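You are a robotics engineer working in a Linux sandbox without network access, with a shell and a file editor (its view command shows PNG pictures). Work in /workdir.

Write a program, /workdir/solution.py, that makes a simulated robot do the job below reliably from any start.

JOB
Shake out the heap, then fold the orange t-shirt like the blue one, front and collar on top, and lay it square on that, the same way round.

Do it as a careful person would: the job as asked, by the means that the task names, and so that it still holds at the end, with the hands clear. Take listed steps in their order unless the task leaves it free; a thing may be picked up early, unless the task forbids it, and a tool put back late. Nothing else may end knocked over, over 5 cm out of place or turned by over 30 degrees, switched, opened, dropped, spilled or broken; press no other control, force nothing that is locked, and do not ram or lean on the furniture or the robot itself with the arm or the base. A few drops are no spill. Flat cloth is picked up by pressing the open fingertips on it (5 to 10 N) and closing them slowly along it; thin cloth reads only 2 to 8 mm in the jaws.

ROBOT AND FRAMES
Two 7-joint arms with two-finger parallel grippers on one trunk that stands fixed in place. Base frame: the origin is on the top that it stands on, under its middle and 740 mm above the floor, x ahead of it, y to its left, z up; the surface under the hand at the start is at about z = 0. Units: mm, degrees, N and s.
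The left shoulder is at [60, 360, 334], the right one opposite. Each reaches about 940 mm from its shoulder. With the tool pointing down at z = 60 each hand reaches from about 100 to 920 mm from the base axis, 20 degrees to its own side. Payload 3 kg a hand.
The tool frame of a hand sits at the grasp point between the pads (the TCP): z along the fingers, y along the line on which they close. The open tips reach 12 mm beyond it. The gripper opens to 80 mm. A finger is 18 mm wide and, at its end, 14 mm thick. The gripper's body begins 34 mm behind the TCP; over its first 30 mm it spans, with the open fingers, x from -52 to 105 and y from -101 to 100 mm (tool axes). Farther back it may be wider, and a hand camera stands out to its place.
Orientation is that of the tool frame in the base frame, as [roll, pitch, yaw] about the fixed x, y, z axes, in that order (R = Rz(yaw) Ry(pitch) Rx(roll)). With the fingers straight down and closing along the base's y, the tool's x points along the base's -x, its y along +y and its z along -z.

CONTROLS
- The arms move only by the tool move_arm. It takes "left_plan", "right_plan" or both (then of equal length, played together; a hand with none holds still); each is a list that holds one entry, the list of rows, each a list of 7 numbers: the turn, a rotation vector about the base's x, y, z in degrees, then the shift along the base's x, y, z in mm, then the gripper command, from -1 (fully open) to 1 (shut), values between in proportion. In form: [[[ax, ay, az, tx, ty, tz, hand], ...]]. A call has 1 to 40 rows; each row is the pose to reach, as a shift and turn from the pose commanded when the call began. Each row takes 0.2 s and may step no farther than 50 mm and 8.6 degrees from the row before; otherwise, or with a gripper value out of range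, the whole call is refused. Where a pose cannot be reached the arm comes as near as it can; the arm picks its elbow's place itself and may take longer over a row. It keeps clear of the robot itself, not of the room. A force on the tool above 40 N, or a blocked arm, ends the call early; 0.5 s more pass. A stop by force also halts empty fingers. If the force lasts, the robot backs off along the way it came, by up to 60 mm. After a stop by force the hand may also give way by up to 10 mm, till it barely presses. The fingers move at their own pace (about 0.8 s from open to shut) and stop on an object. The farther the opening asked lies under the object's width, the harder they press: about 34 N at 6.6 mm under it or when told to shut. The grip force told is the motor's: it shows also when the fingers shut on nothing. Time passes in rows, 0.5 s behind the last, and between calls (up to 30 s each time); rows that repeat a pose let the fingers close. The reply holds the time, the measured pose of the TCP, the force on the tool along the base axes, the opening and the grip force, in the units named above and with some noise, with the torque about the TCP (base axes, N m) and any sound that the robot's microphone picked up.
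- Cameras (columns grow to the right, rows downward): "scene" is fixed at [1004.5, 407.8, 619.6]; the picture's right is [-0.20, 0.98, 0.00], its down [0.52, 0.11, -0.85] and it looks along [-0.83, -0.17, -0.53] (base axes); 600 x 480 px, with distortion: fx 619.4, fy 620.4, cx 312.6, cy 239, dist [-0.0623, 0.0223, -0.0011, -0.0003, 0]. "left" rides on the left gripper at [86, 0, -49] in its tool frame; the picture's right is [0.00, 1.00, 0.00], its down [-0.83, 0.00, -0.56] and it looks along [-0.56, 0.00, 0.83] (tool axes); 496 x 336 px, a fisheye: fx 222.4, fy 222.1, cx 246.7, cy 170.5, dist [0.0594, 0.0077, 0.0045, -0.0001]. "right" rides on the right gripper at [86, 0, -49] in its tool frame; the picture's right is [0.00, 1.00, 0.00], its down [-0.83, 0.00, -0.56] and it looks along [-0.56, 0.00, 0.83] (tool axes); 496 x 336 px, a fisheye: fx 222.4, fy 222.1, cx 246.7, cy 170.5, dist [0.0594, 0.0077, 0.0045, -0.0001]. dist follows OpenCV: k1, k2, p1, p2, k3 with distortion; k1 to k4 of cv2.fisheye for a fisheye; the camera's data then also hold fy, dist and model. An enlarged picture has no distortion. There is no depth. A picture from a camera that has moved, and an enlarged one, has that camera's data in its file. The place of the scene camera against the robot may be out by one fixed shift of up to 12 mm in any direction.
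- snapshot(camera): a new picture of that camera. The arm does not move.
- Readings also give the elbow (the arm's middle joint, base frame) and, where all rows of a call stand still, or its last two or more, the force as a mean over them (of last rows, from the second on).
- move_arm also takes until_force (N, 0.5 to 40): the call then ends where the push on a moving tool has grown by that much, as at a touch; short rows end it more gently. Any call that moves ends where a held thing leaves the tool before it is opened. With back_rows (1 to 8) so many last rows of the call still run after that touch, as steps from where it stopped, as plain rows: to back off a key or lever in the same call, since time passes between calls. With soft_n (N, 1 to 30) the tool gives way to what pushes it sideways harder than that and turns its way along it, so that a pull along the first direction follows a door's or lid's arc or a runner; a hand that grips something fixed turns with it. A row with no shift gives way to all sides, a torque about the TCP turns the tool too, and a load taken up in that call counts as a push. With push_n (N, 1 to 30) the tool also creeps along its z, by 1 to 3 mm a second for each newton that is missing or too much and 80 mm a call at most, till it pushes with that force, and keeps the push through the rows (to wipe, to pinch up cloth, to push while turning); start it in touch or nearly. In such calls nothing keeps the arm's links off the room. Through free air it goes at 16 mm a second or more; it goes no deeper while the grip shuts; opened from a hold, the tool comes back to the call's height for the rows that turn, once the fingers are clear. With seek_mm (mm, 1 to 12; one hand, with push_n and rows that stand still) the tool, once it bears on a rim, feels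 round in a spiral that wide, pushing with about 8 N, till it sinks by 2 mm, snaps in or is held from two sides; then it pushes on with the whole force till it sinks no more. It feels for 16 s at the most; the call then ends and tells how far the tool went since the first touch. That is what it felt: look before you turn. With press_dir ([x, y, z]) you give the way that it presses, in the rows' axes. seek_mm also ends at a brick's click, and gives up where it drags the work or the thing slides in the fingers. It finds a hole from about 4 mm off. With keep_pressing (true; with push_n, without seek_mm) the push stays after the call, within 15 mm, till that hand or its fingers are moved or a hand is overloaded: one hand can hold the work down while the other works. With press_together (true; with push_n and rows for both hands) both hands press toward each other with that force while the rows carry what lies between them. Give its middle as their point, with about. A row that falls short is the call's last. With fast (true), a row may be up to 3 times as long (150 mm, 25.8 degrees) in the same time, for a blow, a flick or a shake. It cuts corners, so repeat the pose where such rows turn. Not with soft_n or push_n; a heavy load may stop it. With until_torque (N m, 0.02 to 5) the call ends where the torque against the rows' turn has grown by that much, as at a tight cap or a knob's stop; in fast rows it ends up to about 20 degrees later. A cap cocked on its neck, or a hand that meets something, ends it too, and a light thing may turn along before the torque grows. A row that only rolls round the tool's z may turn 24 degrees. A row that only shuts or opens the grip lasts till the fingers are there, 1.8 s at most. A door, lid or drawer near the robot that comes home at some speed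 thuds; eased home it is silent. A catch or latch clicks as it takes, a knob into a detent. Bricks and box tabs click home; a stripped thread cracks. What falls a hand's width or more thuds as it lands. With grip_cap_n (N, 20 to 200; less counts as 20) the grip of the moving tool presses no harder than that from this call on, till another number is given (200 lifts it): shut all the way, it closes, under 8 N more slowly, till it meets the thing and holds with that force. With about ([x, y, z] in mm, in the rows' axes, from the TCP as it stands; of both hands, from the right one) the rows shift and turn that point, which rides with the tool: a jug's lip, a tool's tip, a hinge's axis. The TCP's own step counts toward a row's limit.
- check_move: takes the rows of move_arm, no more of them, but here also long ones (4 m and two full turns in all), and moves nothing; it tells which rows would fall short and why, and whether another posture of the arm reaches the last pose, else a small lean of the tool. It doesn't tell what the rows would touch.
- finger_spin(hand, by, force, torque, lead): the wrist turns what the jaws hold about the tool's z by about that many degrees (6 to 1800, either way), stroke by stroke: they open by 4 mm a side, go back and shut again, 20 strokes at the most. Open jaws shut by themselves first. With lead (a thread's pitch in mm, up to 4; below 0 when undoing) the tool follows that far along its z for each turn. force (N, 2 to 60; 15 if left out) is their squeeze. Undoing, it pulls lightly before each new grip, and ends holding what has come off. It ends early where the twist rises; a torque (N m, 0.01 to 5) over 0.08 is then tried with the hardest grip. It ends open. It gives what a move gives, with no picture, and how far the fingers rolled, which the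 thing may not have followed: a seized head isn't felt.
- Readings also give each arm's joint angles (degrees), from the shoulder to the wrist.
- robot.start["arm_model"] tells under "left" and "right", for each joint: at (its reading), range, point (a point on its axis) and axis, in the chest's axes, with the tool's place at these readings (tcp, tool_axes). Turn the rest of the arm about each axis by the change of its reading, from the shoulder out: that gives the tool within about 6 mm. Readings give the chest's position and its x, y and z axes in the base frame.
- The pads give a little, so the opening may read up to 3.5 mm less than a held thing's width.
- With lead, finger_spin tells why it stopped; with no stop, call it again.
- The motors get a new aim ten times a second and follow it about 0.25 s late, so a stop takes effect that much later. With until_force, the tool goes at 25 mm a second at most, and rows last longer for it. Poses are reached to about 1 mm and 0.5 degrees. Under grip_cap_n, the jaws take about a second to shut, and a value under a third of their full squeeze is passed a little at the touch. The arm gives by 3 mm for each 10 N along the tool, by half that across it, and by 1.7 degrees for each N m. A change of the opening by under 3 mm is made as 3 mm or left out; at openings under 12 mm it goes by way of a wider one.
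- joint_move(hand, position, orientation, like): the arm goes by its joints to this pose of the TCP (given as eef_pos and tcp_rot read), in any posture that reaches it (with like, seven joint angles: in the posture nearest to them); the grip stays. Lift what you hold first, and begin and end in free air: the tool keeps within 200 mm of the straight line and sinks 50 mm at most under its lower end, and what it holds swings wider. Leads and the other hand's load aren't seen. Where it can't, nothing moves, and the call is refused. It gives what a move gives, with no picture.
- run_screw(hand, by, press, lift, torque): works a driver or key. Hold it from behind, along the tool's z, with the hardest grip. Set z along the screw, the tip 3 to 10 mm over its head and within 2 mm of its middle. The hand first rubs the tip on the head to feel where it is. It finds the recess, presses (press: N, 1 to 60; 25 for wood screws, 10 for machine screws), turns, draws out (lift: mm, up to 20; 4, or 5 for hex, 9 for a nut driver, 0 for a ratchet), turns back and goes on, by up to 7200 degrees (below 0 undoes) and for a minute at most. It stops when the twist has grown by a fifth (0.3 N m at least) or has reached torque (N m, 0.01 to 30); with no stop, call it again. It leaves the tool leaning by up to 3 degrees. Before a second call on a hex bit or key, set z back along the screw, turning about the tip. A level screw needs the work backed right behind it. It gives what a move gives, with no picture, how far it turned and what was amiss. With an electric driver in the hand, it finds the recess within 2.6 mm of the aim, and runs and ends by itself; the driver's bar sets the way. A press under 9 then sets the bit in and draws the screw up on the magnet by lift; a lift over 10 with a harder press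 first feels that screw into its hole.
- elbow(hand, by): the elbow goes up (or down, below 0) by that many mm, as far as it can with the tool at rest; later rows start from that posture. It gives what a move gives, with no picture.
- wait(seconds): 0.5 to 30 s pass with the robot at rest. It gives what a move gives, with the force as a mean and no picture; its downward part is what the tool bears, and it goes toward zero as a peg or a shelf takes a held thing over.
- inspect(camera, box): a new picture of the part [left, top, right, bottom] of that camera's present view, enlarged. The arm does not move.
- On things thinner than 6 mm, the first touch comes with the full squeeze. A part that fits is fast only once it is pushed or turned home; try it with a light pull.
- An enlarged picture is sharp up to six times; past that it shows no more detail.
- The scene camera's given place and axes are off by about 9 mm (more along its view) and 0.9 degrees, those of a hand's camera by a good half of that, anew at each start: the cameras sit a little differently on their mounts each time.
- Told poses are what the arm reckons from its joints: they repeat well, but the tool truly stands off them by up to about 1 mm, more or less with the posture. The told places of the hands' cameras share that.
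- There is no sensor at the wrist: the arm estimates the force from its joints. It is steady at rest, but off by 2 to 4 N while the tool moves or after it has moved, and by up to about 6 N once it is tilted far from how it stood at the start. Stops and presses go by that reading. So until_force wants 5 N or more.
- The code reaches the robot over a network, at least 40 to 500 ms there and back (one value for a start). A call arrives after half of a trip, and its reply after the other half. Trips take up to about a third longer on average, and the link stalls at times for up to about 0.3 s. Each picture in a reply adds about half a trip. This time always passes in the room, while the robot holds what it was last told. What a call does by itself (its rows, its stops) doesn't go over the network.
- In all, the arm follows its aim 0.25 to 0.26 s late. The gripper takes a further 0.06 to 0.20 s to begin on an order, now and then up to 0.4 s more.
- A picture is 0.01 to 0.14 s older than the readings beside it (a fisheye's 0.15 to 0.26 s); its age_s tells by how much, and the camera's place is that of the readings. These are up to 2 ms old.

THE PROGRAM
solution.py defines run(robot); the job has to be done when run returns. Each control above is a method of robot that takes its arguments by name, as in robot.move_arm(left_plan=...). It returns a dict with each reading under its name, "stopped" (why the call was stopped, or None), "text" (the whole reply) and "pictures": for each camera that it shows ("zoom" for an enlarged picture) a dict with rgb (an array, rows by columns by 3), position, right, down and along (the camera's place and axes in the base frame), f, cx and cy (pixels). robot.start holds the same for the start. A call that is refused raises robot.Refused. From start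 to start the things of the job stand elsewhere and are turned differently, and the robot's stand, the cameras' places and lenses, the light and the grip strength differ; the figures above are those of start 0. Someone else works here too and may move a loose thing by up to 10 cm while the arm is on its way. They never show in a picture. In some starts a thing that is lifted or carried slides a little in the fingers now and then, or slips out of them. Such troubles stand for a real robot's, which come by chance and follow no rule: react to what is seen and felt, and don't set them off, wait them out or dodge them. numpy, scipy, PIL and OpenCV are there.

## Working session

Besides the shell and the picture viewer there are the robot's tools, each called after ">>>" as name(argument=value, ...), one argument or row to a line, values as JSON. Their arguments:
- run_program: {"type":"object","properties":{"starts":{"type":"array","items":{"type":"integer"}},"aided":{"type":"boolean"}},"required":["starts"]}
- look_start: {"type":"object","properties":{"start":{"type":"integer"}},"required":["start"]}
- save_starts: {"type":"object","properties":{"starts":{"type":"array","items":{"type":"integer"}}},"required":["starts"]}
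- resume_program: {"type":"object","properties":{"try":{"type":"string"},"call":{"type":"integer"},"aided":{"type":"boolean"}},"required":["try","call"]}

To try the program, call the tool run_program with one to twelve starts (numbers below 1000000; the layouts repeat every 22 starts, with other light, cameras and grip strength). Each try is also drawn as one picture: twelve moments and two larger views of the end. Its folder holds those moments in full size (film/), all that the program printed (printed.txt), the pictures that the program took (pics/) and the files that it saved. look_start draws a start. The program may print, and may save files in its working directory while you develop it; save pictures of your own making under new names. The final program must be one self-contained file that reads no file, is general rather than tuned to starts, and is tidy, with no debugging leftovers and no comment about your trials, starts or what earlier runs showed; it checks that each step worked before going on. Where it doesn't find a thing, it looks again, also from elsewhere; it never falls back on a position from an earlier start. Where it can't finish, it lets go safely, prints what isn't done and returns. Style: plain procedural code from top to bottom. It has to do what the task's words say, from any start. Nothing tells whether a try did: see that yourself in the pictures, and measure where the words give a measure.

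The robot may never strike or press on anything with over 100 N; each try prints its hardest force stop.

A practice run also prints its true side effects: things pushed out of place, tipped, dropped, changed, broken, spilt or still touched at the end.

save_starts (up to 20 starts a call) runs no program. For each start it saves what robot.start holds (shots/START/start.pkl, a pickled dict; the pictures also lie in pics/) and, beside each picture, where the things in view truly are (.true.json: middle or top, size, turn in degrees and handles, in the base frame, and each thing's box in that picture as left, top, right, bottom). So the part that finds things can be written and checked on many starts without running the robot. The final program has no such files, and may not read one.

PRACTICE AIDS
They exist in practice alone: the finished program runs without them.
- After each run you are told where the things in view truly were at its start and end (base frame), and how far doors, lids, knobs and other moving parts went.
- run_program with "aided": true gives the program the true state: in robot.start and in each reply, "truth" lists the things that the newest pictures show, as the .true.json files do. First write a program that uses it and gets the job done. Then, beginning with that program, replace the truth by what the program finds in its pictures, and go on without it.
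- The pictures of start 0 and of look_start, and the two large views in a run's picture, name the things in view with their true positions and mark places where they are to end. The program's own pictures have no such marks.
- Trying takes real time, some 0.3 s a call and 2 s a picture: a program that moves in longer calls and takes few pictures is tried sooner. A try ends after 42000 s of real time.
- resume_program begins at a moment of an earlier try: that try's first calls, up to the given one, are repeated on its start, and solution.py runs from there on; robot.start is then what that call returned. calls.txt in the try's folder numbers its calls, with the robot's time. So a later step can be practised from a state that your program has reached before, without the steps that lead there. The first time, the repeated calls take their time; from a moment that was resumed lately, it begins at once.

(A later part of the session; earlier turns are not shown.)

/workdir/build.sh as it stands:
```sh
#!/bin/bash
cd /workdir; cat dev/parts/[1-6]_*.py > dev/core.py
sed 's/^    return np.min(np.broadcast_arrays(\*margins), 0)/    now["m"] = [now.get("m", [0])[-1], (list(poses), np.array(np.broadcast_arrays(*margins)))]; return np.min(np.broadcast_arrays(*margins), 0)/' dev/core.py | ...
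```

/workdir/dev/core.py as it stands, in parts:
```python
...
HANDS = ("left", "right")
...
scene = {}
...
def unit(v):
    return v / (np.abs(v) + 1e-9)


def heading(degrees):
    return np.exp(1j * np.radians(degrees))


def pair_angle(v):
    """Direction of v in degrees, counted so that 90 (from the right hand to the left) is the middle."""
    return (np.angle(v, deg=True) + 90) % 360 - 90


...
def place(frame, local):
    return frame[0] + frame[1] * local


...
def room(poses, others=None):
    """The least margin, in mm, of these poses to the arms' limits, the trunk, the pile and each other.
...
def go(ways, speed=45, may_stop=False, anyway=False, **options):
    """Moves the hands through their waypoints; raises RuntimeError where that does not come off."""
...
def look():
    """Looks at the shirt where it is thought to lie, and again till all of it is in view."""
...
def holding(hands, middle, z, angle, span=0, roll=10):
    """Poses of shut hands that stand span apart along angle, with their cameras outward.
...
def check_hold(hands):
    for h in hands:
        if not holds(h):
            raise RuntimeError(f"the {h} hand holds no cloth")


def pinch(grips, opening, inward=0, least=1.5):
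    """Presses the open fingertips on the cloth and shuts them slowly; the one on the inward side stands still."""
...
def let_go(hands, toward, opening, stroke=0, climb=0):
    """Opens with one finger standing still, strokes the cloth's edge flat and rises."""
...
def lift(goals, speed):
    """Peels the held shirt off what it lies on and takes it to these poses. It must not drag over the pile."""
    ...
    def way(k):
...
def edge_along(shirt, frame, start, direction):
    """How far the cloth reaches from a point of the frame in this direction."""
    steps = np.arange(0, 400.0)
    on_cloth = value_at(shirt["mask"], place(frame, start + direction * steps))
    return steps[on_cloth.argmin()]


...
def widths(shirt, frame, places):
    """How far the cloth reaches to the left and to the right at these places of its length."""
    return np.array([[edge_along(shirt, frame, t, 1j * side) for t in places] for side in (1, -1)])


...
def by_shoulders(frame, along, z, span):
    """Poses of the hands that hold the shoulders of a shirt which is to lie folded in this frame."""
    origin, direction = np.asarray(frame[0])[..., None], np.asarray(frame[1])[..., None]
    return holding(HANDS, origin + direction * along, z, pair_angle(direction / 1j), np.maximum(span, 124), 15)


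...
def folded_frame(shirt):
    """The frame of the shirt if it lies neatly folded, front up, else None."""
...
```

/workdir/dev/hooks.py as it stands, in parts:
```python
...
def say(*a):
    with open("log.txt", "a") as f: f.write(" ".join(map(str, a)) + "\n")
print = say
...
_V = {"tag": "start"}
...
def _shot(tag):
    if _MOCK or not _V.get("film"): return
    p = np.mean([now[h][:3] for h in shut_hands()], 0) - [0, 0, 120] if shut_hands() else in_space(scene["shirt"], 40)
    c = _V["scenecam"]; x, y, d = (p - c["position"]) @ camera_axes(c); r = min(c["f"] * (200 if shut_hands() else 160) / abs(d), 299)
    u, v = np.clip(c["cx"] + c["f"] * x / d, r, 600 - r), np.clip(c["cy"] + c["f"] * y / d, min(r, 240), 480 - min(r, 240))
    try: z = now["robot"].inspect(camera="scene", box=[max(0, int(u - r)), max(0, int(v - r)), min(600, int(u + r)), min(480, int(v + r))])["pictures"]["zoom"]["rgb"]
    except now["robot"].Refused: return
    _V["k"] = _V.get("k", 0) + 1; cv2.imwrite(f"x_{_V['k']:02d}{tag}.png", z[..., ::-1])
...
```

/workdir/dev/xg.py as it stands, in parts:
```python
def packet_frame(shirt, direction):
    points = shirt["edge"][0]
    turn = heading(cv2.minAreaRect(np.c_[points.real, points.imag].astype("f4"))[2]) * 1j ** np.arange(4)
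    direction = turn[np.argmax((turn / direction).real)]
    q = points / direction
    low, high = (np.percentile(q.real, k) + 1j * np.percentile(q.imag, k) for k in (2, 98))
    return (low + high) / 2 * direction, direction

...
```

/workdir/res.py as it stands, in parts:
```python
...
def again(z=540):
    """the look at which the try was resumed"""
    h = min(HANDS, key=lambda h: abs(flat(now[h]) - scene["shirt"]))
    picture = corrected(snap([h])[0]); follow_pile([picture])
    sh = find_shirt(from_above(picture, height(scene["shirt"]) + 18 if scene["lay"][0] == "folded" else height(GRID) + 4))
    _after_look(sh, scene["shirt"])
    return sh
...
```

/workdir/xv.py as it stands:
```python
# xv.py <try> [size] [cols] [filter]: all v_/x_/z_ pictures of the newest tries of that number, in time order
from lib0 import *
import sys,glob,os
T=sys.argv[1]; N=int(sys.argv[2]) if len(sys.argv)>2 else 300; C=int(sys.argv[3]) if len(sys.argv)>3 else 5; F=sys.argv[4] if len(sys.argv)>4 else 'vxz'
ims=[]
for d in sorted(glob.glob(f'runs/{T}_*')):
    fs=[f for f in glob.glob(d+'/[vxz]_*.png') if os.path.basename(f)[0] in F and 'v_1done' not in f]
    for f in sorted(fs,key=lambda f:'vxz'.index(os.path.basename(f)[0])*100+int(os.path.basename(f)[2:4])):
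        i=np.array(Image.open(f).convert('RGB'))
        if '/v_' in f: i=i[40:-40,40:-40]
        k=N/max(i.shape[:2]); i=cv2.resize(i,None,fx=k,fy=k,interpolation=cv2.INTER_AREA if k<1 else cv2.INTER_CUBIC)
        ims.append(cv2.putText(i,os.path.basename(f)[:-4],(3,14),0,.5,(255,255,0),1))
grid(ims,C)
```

View /tmp/m.png

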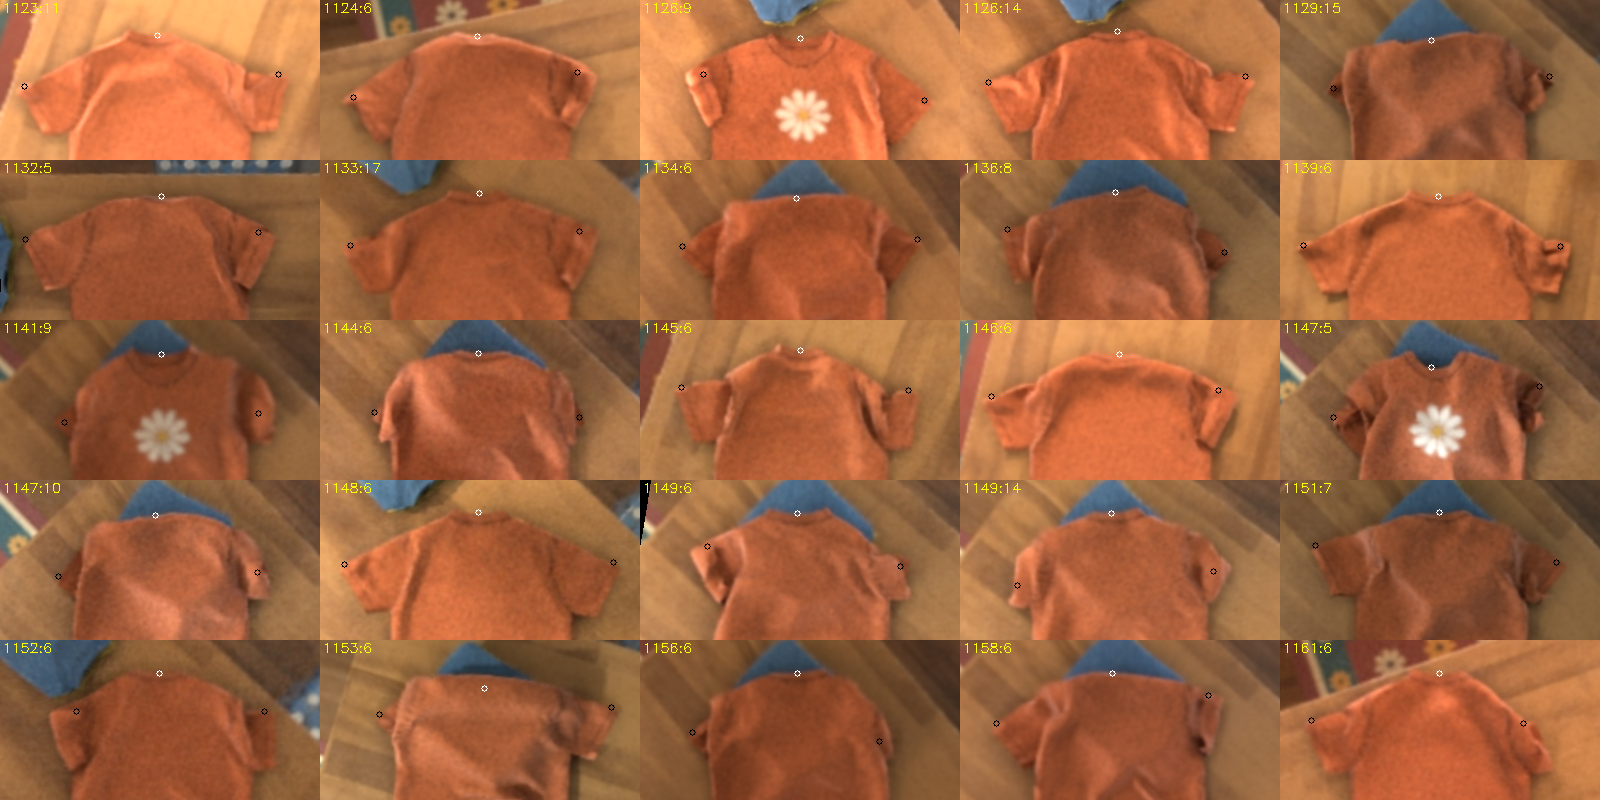

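```bash
cd /workdir && cat fold.py | head -30; python3 fold.py 052 1148,1151,1146,1145,1161 215; for s in 1148 1151 1146 1145 1161; do echo $s; grep -E "folded (OK|NO)|mid t|true" runs/052_start$s/log.txt | cut -c1-250; done
```

```text
# fold.py <try> [starts] : per start: hem lay, after sleeves, hang, mid, done(z zoom)
from lib0 import *
import sys,glob,re,os
T=sys.argv[1]; S=sys.argv[2].split(',') if len(sys.argv)>2 and sys.argv[2] else None; N=int(sys.argv[3]) if len(sys.argv)>3 else 270
ims=[]
def tile(f,tag,crop=0):
    o=np.zeros((N,N,3),'u1')
    if f and os.path.exists(f):
        i=np.array(Image.open(f).convert('RGB'))
        if crop: i=i[crop:-crop,crop:-crop]
        k=N/max(i.shape[:2]); i=cv2.resize(i,None,fx=k,fy=k,interpolation=cv2.INTER_AREA if k<1 else cv2.INTER_CUBIC); o[:i.shape[0],:i.shape[1]]=i[:N,:N]
    ims.append(cv2.putText(o,tag,(3,14),0,.5,(255,255,0),1))
for d in sorted(glob.glob(f'runs/{T}_*')):
    s=d.split('start')[-1]
    if S and s not in S: continue
    L=[(int(a),b) for a,b in re.findall(r'^L(\d+) .*step=(\w+)',open(d+'/log.txt').read(),re.M)]
    for j,(n,st) in enumerate(L):
        if st=='folded' and L[j-1][1]!='folded':
            h=max(m for m,t in L[:j] if t=='hem') if any(t=='hem' for m,t in L[:j]) else 1
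            k=sum(1 for i in range(j) if L[i][1]=='folded' and L[i-1][1]!='folded')
            tile(f'{d}/v_{h:02d}.png',f'{s} L{h}',40); tile(f'{d}/v_{n-1:02d}.png',f'L{n-1}',40)
            for w in ('hang','mid'):
                x=sorted(glob.glob(f'{d}/x_*{w}.png')); tile(x[k] if len(x)>k else None,w)
            tile(f'{d}/z_{n:02d}.png',f'L{n}')
grid(ims,5)
1148
   mid t=243 c=112 ([[64, 0, 0, 0], [94, 0, 0, 0]], [0, 62]) [[[79, 84, 53], [56, -16, 48], [-90, -32, 111], [-90, 49, 72], [-169, -10, 191], [-92, -2, 83]]]
   mid t=252 c=117 ([[104, 86, 66, 0], [91, 90, 92, 0]], [41, 158]) [[[101, 37, 52], [88, -10, 46], [-58, -33, 116], [-52, 45, 75], [-146, -7, 187], [-49, -3, 87]]]
   mid t=260 c=122 ([[93, 59, 0, 0], [84, 84, 0, 0]], [6, 89]) [[[85, 78, 59], [66, -5, 43], [-77, -35, 112], [-76, 53, 70], [-160, -5, 188], [-73, 3, 85]]]
   folded NO size (182,204) fill 0.86 jut [7, 13, 4, 3] at (-5,19)@-0 19
   true [[[88, 86, 38], [66, -4, 42], [18, -25, 52], [-49, 61, 48], [45, -15, 90], [-10, 5, 54]]] [([[-81, -83, 50], [83, -80, 39], [88, 86, 38], [-69, 125, 42]], 92.0, 0.29)] [([629.0, 104.0, 30.0], 130.0)] (628,103)@-140
1151
   mid t=245 c=129 ([[64, 59, 51, 1], [58, 56, 56, 53]], [28, 63]) [[[68, -25, 49], [63, 27, 78], [-119, -11, 154], [-95, -10, 137], [-166, -1, 189], [-83, 3, 98]]]
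   mid t=252 c=134 ([[67, 63, 58, 52], [64, 59, 59, 56]], [57, 108]) [[[98, -35, 46], [93, 35, 70], [-95, -17, 146], [-69, -10, 139], [-137, -2, 183], [-54, 1, 97]]]
   folded NO size (186,148) fill 0.89 jut [9, 4, 3, 6] at (21,5)@-5 30
   true [[[99, -34, 46], [93, 38, 64], [42, -24, 51], [40, 17, 54], [61, 1, 88], [17, 4, 58]]] [([[-68, -61, 60], [117, -48, 38], [124, 40, 48], [-55, 84, 57]], 92.0, 0.22)] [([431.0, -3.0, 30.0], 134.0)] (431,-1)@-136
1146
   mid t=216 c=107 ([[74, 74, 72, 69], [69, 59, 59, 54]], [74, 59]) [[[57, -11, 40], [55, -22, 24], [-127, -10, 37], [-111, 73, 57], [-163, -2, 139], [-91, -3, 47]]]
   mid t=223 c=112 ([[69, 69, 67, 64], [79, 74, 69, 64]], [89, 77]) [[[65, -24, 43], [67, -27, 13], [-117, -8, 37], [-101, 74, 58], [-152, -6, 138], [-80, -6, 46]]]
   folded NO size (176,162) fill 0.92 jut [2, 5, 3, 1] at (357,-436)@47 532
   true [[[85, -17, 28], [84, -19, 11], [-19, -8, 9], [19, 66, 10], [41, 2, 34], [0, 0, 17]]] [([[-81, 64, 14], [-79, -78, 13], [84, -52, 12], [91, 68, 2]], 50.0, 0.23)] [([311.0, -499.0, 30.0], 44.0)] (314,-491)@133
   folded NO size (198,179) fill 0.79 jut [20, 2, 5, 12] at (12,-10)@7 22
   true [[[78, -22, 73], [109, -22, 29], [46, -67, 42], [30, 56, 59], [89, 7, 78], [9, 5, 58]]] [([[-84, 73, 53], [-51, -56, 55], [91, -73, 58], [73, 81, 53]], 104.0, 0.25)] [([311.0, -499.0, 30.0], 44.0)] (314,-491)@133
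1145
   mid t=200 c=105 ([[64, 61, 59, 58], [103, 100, 97, 91]], [95, 98]) [[[81, 12, 5], [71, -38, 17], [-137, 23, 66], [-136, 98, 27], [-167, -15, 122], [-86, -5, 43]]]
   mid t=208 c=110 ([[79, 79, 80, 76], [87, 85, 79, 75]], [92, 88]) [[[80, 34, 8], [66, -12, 13], [-145, 34, 62], [-152, 105, 22], [-179, -3, 119], [-91, 8, 42]]]
   folded NO size (188,215) fill 0.85 jut [4, 22, 4, 5] at (206,-504)@17 535
   true [[[95, 27, 11], [84, -18, 14], [38, -12, 5], [-45, 102, 10], [49, -28, 33], [-3, -12, 13]]] [([[-56, 109, 7], [-82, -103, 9], [97, -79, 12], [93, 74, 2]], 49.0, 0.3)] [] (185,-563)@147
   folded NO size (187,173) fill 0.79 jut [7, 4, 11, 25] at (10,-4)@-9 25
   true [[[109, 27, 62], [98, -19, 58], [56, -24, 78], [-22, 59, 44], [75, -50, 74], [5, 1, 61]]] [([[-47, 91, 49], [-66, -45, 63], [79, -91, 57], [110, 70, 39]], 94.0, 0.24)] [([181.0, -566.0, 30.0], 58.0)] (185,-563)@147
1161
   mid t=210 c=107 ([[67, 64, 62, 57], [107, 104, 104, 69]], [77, 69]) [[[64, 18, 20], [50, -51, 16], [-117, -6, 39], [-109, 70, 14], [-166, -10, 145], [-94, -13, 39]]]
   mid t=218 c=112 ([[87, 84, 82, 79], [87, 84, 79, 69]], [84, 82]) [[[67, 41, 17], [55, -44, 15], [-98, 9, 42], [-113, 92, 15], [-160, 5, 142], [-84, 3, 41]]]
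   folded NO size (192,212) fill 0.86 jut [5, 12, 8, 7] at (297,-367)@55 481
   true [[[91, 30, 6], [62, -58, 2], [-13, 8, 13], [-60, 89, 1], [93, -24, 2], [-10, -5, 15]]] [([[-70, 111, 7], [-78, -96, 23], [78, -85, 31], [98, 70, 6]], 44.0, 0.3)] [] (362,-532)@135
   folded NO size (201,170) fill 0.78 jut [14, 16, 18, 8] at (17,-4)@-8 29
   true [[[112, 25, 68], [121, -29, 27], [25, -10, 73], [-28, 49, 47], [94, -16, 71], [7, 1, 60]]] [([[-81, -40, 55], [78, -90, 79], [115, 49, 46], [-61, 78, 54]], 96.0, 0.25)] [([363.0, -539.0, 30.0], 47.0)] (364,-536)@137
```

View /tmp/m.png

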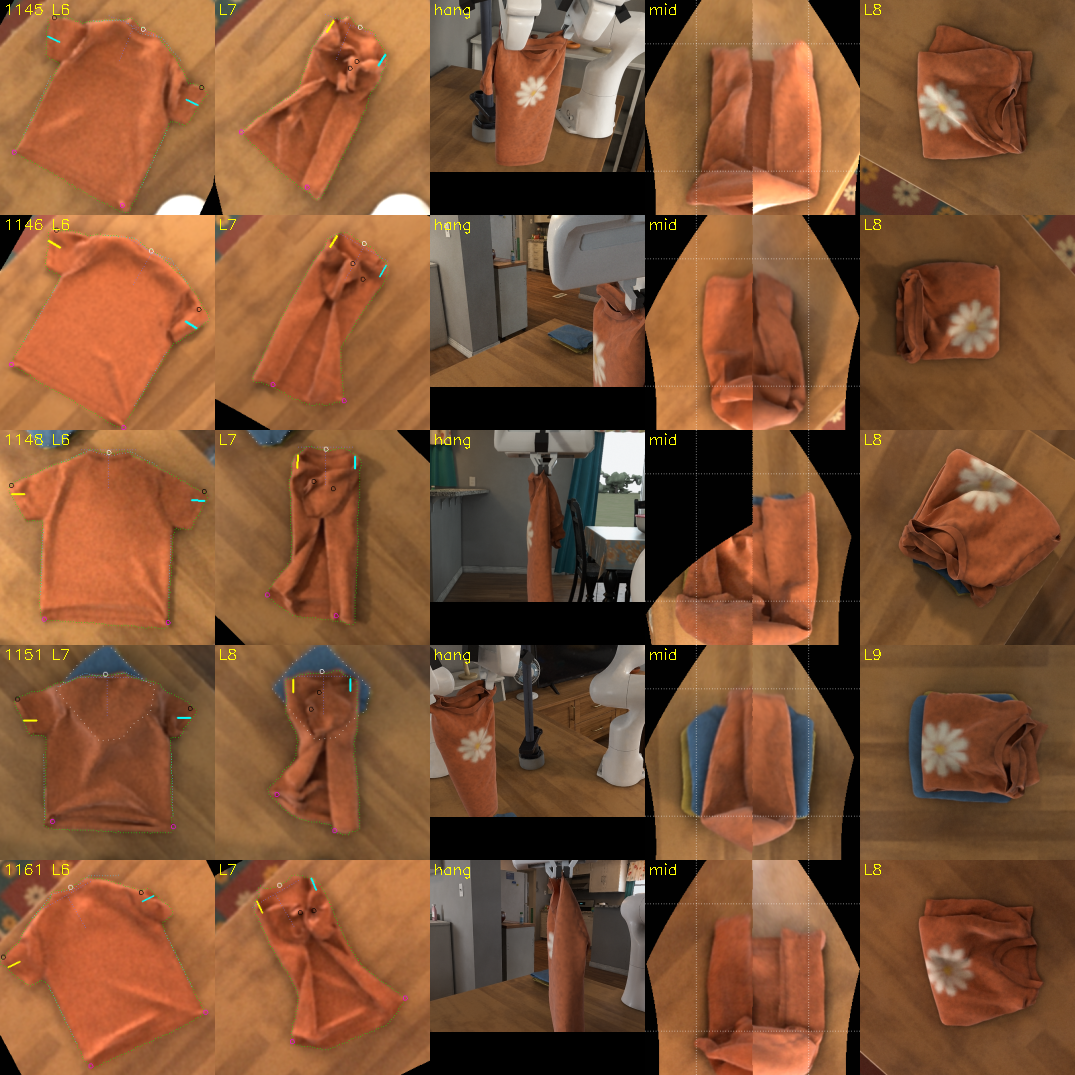

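```bash
cd /workdir && cat >> dev/xg.py <<'EOF'

def flip_two(shirt, frame, target, base, bite=36, ahead=15, stroke=30, aside=None, film=False, extra=2, end=27):
    size = edge_along(shirt, frame, 0, 1) + edge_along(shirt, frame, 0, -1)
    asides = np.maximum(widths(shirt, frame, (-65, -50)).mean(1) - 20, 62) * [1, -1] if aside is None else [aside, -aside]
    left, right = (place(frame, 1j * s + bite + 2 - edge_along(shirt, frame, 1j * s, -1)) for s in asides)
    span = abs(left - right)
    grips, inward = holding(HANDS, (left + right) / 2, 0, pair_angle(left - right), span), -1j * unit(left - right)
    hang = size - bite - 2
    back = bite + 2 - size / 2
    sweep = np.radians([90, 90, 65, 40, 15, 0])
    along = back + hang * (1 - np.cos(sweep)) + ahead * np.sin(sweep)
    ways = by_shoulders(target, along, base + hang * np.sin(sweep) + [85, 15, 15, 15, 15, end], span + extra)
    say("turn over", size, span, room(ways).round())
    pinch(grips, bite, inward, 3)
    scene["lay"] = None, None
    lift({h: way[0] for h, way in ways.items()}, 45); _shot("hang")
    if film:
        for k in range(1, 6):
            go({h: way[k] for h, way in ways.items()}); _shot(f"k{k}")
    else:
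        go(ways)
    check_hold(HANDS)
    let_go(HANDS, -target[1], bite, stroke)
    scene.update(shirt=target[0], lay=("folded", None))
EOF
cat > dev/x55.py <<'EOF'
def experiment():
    d = scene["lay"][1][1]
    sh = again()
    frame = packet_frame(sh, d)
    flip_two(sh, frame, (380 - 30j, heading(-150)), 0, 44, 55, film=True)
    _V["tag"] = "flipped"; folded_frame(look()); _shot("done")
EOF
python3 res.py 054:1132:2 -- dev/xf.py dev/xg.py dev/x55.py
```

```text
1294 dev/core.py
054_start1132 call 112
```

>>> resume_program(
  try="054_start1132",
  call=112,
  aided=true,
)

```text
start 1132: the program ran to its end; ended at 262 s after 16 calls; force stops 0; side effects: toddler tee is still touched; picture: runs/056_start1132/film.png
truly, at the start (base frame, mm): orange t-shirt middle [363.0, 434.0, 33.0], its own corners (two of the hem, then the upper outer ends) [[416.0, 344.0, 3.0], [404.0, 433.0, 1.0], [422.0, 515.0, 4.0], [277.0, 381.0, 1.0]], the middle of its top edge [305.0, 517.0, 11.0], 23% lying open; folded blue t-shirt middle [584.0, 299.0, 30.0], turned 175.0 degrees; folded yellow t-shirt middle [589.0, 294.0, 10.0], turned 172.0 degrees; sewing board middle [592.0, 130.0, -157.0], turned -90.0 degrees
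truly, at the end (base frame, mm): orange t-shirt middle [631.0, -33.0, 14.0], its own corners (two of the hem, then the upper outer ends) [[737.0, -100.0, 23.0], [696.0, 22.0, 26.0], [621.0, -39.0, 18.0], [683.0, -28.0, 17.0]], the middle of its top edge [731.0, -18.0, 6.0], 26% lying open; sewing board middle [592.0, 130.0, -157.0], turned -90.0 degrees; folded yellow t-shirt middle [589.0, 294.0, 10.0], turned 172.0 degrees; folded blue t-shirt middle [584.0, 299.0, 30.0], turned 175.0 degrees
```

```bash
cd /workdir; cat runs/056*/log.txt | cut -c1-330 | tail -8; python3 xv.py 056 300 4 xz
```

```text
  File "solution.py", line 729, in pinch
    check_hold(grips)
    ~~~~~~~~~~^^^^^^^
  File "solution.py", line 706, in check_hold
    raise RuntimeError(f"the {h} hand holds no cloth")
RuntimeError: the right hand holds no cloth

end t=262 c=16 real=232Traceback (most recent call last):
  File "/workdir/xv.py", line 13, in <module>
    grid(ims,C)
    ~~~~^^^^^^^
  File "/workdir/lib0.py", line 25, in grid
    h=max(i.shape[0] for i in ims);w=max(i.shape[1] for i in ims)
ValueError: max() iterable argument is empty
```

View /tmp/m.png

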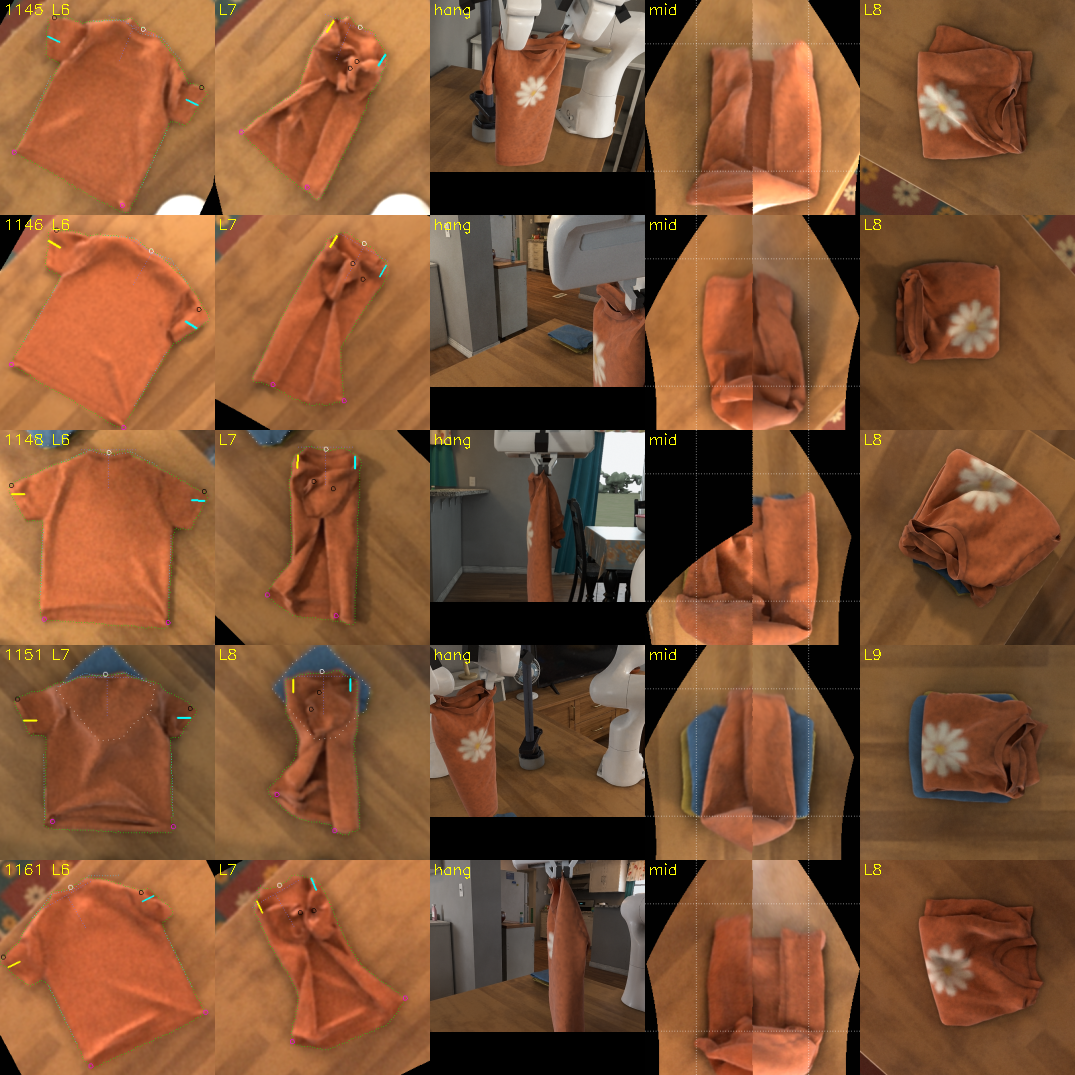

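```bash
cd /workdir && head -8 runs/056*/log.txt | cut -c1-300; cat runs/056*/calls.txt | tail -18; ls runs/056*; python3 - <<'EOF'
from lib0 import *
a=np.array(Image.open('runs/056_start1132/v_01.png').convert('RGB'))[100:300,100:300]
a=cv2.resize(a,None,fx=2,fy=2)
import glob
f=sorted(glob.glob('runs/056_start1132/film/*'))
print(f[-3:])
b=np.array(Image.open(f[-1]).convert('RGB')); k=400/b.shape[0]; b=cv2.resize(b,None,fx=k,fy=k)
Image.fromarray(np.hstack([a,b[:400]])).save('/tmp/m.png')
EOF
```

```text
   pile (580,295)@-96 [([584.0, 299.0, 30.0], 175.0), ([589.0, 294.0, 10.0], 172.0)]
   blue at (584,299) [175.0]
L1 t=232 c=2 real=2 step=resumed mid (612,-46) area 34 print 0 whole True held []
turn over 199.0 137.5145446852805 [22. 21. 60. 71. 64. 54.]
Traceback (most recent call last):
  File "solution.py", line 1472, in run
    experiment()
    ~~~~~~~~~~^^
111 230.7 s joint_move
112 231.8 s wait
113 232.8 s wait
114 232.9 s snapshot
115 235.4 s joint_move
116 238.2 s joint_move
117 239.3 s move_arm
118 241.8 s move_arm
119 243.8 s move_arm
120 246.2 s move_arm
121 248.2 s move_arm
122 249.3 s move_arm
123 252.2 s move_arm
124 254.2 s move_arm
125 255.9 s move_arm
126 258.8 s move_arm
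127 260.8 s move_arm
128 262.0 s move_arm
calls.txt
film
film.png
log.txt
pics
printed.txt
s_01.pkl
solution.py
v_01.png
['runs/056_start1132/film/09_259s.png', 'runs/056_start1132/film/10_262s.png', 'runs/056_start1132/film/11_262s.png']
```

View /tmp/m.png

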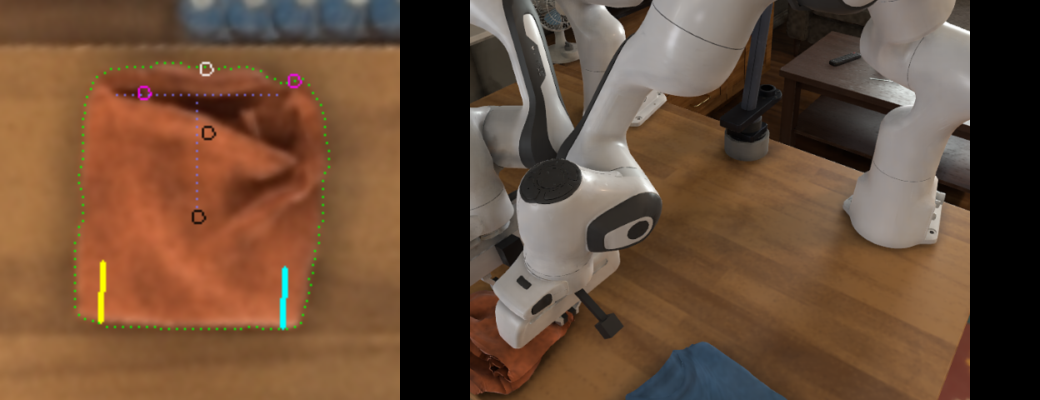

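```bash
cd /workdir; python3 - <<'EOF'
import re,glob
for d in sorted(glob.glob('runs/052_*')+glob.glob('runs/040_*')+glob.glob('runs/04[234]_*')):
    L=open(d+'/log.txt').read().split('\n')
    for i,l in enumerate(L):
        if l.startswith('   hang') :
            w=[x for x in L[:i] if x.startswith('   widths')][-1]; p=[x for x in L[:i] if x.startswith('   pinch')][-1]
            T=eval(w[w.index('[[['):])[0] if '[[[' in w else None
            H=eval(l[8:])
            print(d[5:8],d[-4:],'before',T and T[2:4],'op',re.findall(r'op ([\d.]+)',p),'hang',H and H[0][2:5])
EOF
```

```text
040 1123 before [[-95, 54, 15], [-94, 7, 21]] op ['3.8', '2.6'] hang [[44, -1, 300], [1, 0, 337], [-37, -19, 371]]
040 1124 before [[-119, 6, 9], [-68, 7, 15]] op ['2.8', '2.4'] hang [[25, -9, 295], [63, 44, 285], [-36, 3, 382]]
040 1126 before [[-88, 35, 24], [-87, -17, 21]] op ['3.6', '2.5'] hang [[38, -71, 371], [8, -2, 393], [-28, -11, 433]]
040 1129 before [[-100, 10, 55], [-82, -12, 64]] op ['3.1', '3.6'] hang [[28, -12, 354], [34, 24, 385], [-19, -9, 442]]
040 1132 before [[-92, 38, 25], [-67, -1, 23]] op ['2.8', '2.3'] hang [[34, 15, 330], [3, -2, 318], [-21, 2, 387]]
040 1133 before [[-105, 39, 19], [-78, 25, 26]] op ['3.9', '4.5'] hang [[43, -10, 351], [43, 96, 359], [-22, -10, 426]]
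040 1134 before [[-114, 15, 51], [-130, -1, 69]] op ['4.1', '3.1'] hang [[29, -27, 360], [41, 28, 349], [-24, 3, 424]]
040 1136 before [[-83, -2, 59], [-106, -17, 52]] op ['2.6', '2.9'] hang [[45, -54, 315], [31, 19, 348], [-27, -10, 433]]
040 1139 before [[-93, 63, 37], [-100, -7, 29]] op ['4.2', '2.8'] hang [[69, -34, 297], [36, 70, 266], [-31, -7, 389]]<string>:1: SyntaxWarning: list indices must be integers or slices, not tuple; perhaps you missed a comma?
Traceback (most recent call last):
  File "<stdin>", line 7, in <module>
  File "<string>", line 1, in <module>
TypeError: list indices must be integers or slices, not tuple
```

```bash
cd /workdir && python3 - <<'EOF' 2>/dev/null
import re,glob
for d in sorted(glob.glob('runs/052_*')):
    L=open(d+'/log.txt').read().split('\n')
    for i,l in enumerate(L):
        if l.startswith('   hang') :
          try:
            w=[x for x in L[:i] if x.startswith('   widths')][-1]; p=[x for x in L[:i] if x.startswith('   pinch')][-1]
            T=eval(w[w.index('[[['):])[0] if '[[[' in w else None
            H=eval(l[8:]); W=eval(w[10:w.index('[[[')])
            print(d[5:8],d[-4:],'w',W[0][:2],W[1][:2],'before',T and T[2:4],'op',re.findall(r'op ([\d.]+)',p),'hang',H and H[0][2:5])
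          except Exception as e: pass
EOF
grep -E "^L|pinch|release|widths" runs/052_start1148/log.txt | cut -c1-260 | tail -14
```

```text
052 1145 w [75, 78] [88, 91] before [[-72, -25, 21], [-91, -19, 29]] op ['4.3', '3.4'] hang [[16, 27, 309], [-9, 109, 274], [-18, -12, 366]]
052 1146 w [74, 79] [81, 78] before [[-72, -37, 17], [-54, 0, 26]] op ['3.3', '3.1'] hang [[22, -8, 274], [26, 75, 297], [-18, -3, 379]]
052 1148 w [79, 83] [75, 76] before [[-92, -16, 18], [-76, 27, 23]] op ['4.1', '1.7'] hang [[49, -24, 349], [48, 24, 303], [-22, -9, 427]]
052 1151 w [80, 83] [78, 75] before [[-48, 6, 57], [-86, 26, 78]] op ['3.5', '4.1'] hang [[28, -10, 397], [53, -4, 373], [-22, 0, 432]]
052 1152 w [92, 90] [79, 81] before [[-59, -6, 14], [-68, 7, 24]] op ['3.8', '2.9'] hang [[46, 5, 356], [29, 96, 301], [-23, -5, 422]]
052 1153 w [102, 91] [77, 71] before [[-110, 86, 47], [-61, 12, 87]] op ['4.8', '4.1'] hang [[36, -109, 354], [51, -7, 394], [-28, -7, 415]]
052 1156 w [81, 84] [63, 68] before [[-103, -27, 50], [-115, -18, 73]] op ['3.1', '3.8'] hang [[-1, 17, 365], [33, 75, 394], [-57, -31, 429]]
052 1158 w [72, 76] [84, 60] before [[-87, -28, 51], [-40, -19, 61]] op ['2.9', '3.4'] hang [[-20, -10, 345], [33, 22, 422], [-33, -11, 429]]
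052 1161 w [76, 77] [84, 83] before [[-81, -14, 26], [-90, -43, 23]] op ['4.0', '2.2'] hang [[27, 12, 288], [38, 79, 245], [-21, -10, 386]]
L4 t=103 c=51 real=828 step=held area 32 print 0 [[[-21, -128, 6], [-10, 156, 3], [-149, 120, 136], [-149, -137, 142], [-86, 19, 15], [-121, 17, 49]]]
L5 t=120 c=58 real=927 step=tips mid (350,9) area 59 print 0 whole True held []
   pinch t=138 c=65 l[419, 139, 15, -92, 0, 0] op 4.1 r[412, -109, 15, 88, 0, 0] op 2.3 [z16.0 F1 [z15.7 F2 [z15.8 F0 [z15.8 F2
   release t=151 c=69 l[170, 98, 26, -90, 9, -6] op 4.1 r[170, -158, 31, 90, 15, 21] op 2.3
L6 t=164 c=75 real=1148 step=hem mid (315,-28) area 120 print 0 whole True held []
   widths [[171, 220, 209, 191, 144, 148, 145, 146, 145, 146, 143], [157, 219, 212, 196, 149, 148, 147, 148, 144, 145, 143]] [[[-378, -144, 17], [-382, 132, 14], [-86, 216, 8], [-84, -214, 2], [-4, 2, 5], [-185, -2, 4]]]
   pinch t=178 c=80 l[410, 158, 15, -2, 0, 0] op 2.6 [z15.9 F1 [z15.4 F1
   release t=181 c=81 l[418, -65, 30, -2, 0, 0] op 2.3
   pinch t=196 c=87 r[397, -217, 14, 178, 0, 0] op 3.5 [z15.7 F1 [z15.4 F4
   release t=199 c=88 r[420, 2, 30, 178, 0, 0] op 3.5
L7 t=208 c=93 real=1293 step=sleeve mid (309,-22) area 60 print 0 whole True held []
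   widths [[79, 83, 79, 78, 77, 73, 72, 81, 107, 121, 90], [75, 76, 75, 73, 74, 75, 76, 75, 76, 75, 76]] [[[-374, -33, 3], [-334, 122, 13], [-92, -16, 18], [-76, 27, 23], [-4, 3, 2], [-181, 5, 10]]]
   pinch t=234 c=103 l[464, 33, 16, -91, 0, 10] op 4.1 r[461, -95, 16, 89, 0, -10] op 1.7 [z17.5 F4 [z17.7 F3 [z18.1 F3 [z17.7 F4 [z17.8 F4 [z17.8 F7
L8 t=275 c=129 real=1927 step=folded mid (644,100) area 32 print 3075 whole True held []
```

```bash
cd /workdir && sed -i 's/aside=None, film=False, extra=2, end=27):/aside=None, film=False, extra=2, end=27, margin=2):/; s/1j \* s + bite + 2 - edge_along(shirt, frame, 1j \* s, -1)/1j * s + bite + margin - edge_along(shirt, frame, 1j * s, -1)/; s/hang = size - bite - 2$/hang = size - bite - margin/; s/back = bite + 2 - size \/ 2/back = bite + margin - size \/ 2/; s/pinch(grips, bite, inward, 3)/pinch(grips, bite, inward, 2)/' dev/xg.py && cat > dev/x55.py <<'EOF'
def experiment():
    d = scene["lay"][1][1]
    sh = again()
    frame = packet_frame(sh, d)
    flip_two(sh, frame, (380 - 30j, heading(-150)), 0, 30, 55, aside=62, film=True, margin=10)
    _V["tag"] = "flipped"; folded_frame(look()); _shot("done")
EOF
python3 res.py 054:1132:2 -- dev/xf.py dev/xg.py dev/x55.py
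```

```text
1294 dev/core.py
054_start1132 call 112
```

>>> resume_program(
  try="054_start1132",
  call=112,
  aided=true,
)

```text
start 1132: the program ran to its end; ended at 271 s after 28 calls; force stops 0; side effects: none; picture: runs/057_start1132/film.png
truly, at the start (base frame, mm): orange t-shirt middle [363.0, 434.0, 33.0], its own corners (two of the hem, then the upper outer ends) [[416.0, 344.0, 3.0], [404.0, 433.0, 1.0], [422.0, 515.0, 4.0], [277.0, 381.0, 1.0]], the middle of its top edge [305.0, 517.0, 11.0], 23% lying open; folded blue t-shirt middle [584.0, 299.0, 30.0], turned 175.0 degrees; folded yellow t-shirt middle [589.0, 294.0, 10.0], turned 172.0 degrees; sewing board middle [592.0, 130.0, -157.0], turned -90.0 degrees
truly, at the end (base frame, mm): orange t-shirt middle [390.0, -22.0, 15.0], its own corners (two of the hem, then the upper outer ends) [[382.0, -146.0, 6.0], [321.0, 13.0, 2.0], [371.0, -31.0, 9.0], [325.0, -81.0, 9.0]], the middle of its top edge [284.0, -70.0, 2.0], 34% lying open; folded blue t-shirt middle [584.0, 299.0, 30.0], turned 175.0 degrees; folded yellow t-shirt middle [589.0, 294.0, 10.0], turned 172.0 degrees
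```

```bash
cd /workdir; cat runs/057*/log.txt | cut -c1-330 | tail -8; python3 xv.py 057 300 4 xz
```

```text
L1 t=232 c=2 real=2 step=resumed mid (612,-46) area 34 print 0 whole True held []
turn over 199.0 124.03628501370072 [23. 22. 62. 60. 57. 47.]
   pinch t=250 c=9 l[556, 16, 20, -91, 0, 10] op 6.9 r[553, -108, 19, 89, 0, -10] op 5.3 [z21.7 F4 STOP [z22.0 F7 [z20.3 F8 [z20.9 F6
   release t=261 c=21 l[400, 54, 27, -60, -6, 10] op 6.4 r[463, -55, 27, 120, 7, -13] op 2.8
L2 t=269 c=26 real=223 step=flipped mid (384,-30) area 40 print 4212 whole True held []
   folded NO size (219,213) fill 0.86 jut [8, 16, 3, 3] at (348,-162)@-59 466
   true [[[52, 96, 6], [36, -73, 2], [11, -12, 9], [74, 13, 9], [106, -15, 2], [-10, -11, 15]]] [([[-94, -102, 20], [85, -97, 11], [83, 74, 13], [-94, 66, 2]], 41.0, 0.34)] [([584.0, 299.0, 30.0], 175.0)] (579,296)@-95
end t=269 c=28 real=224
```

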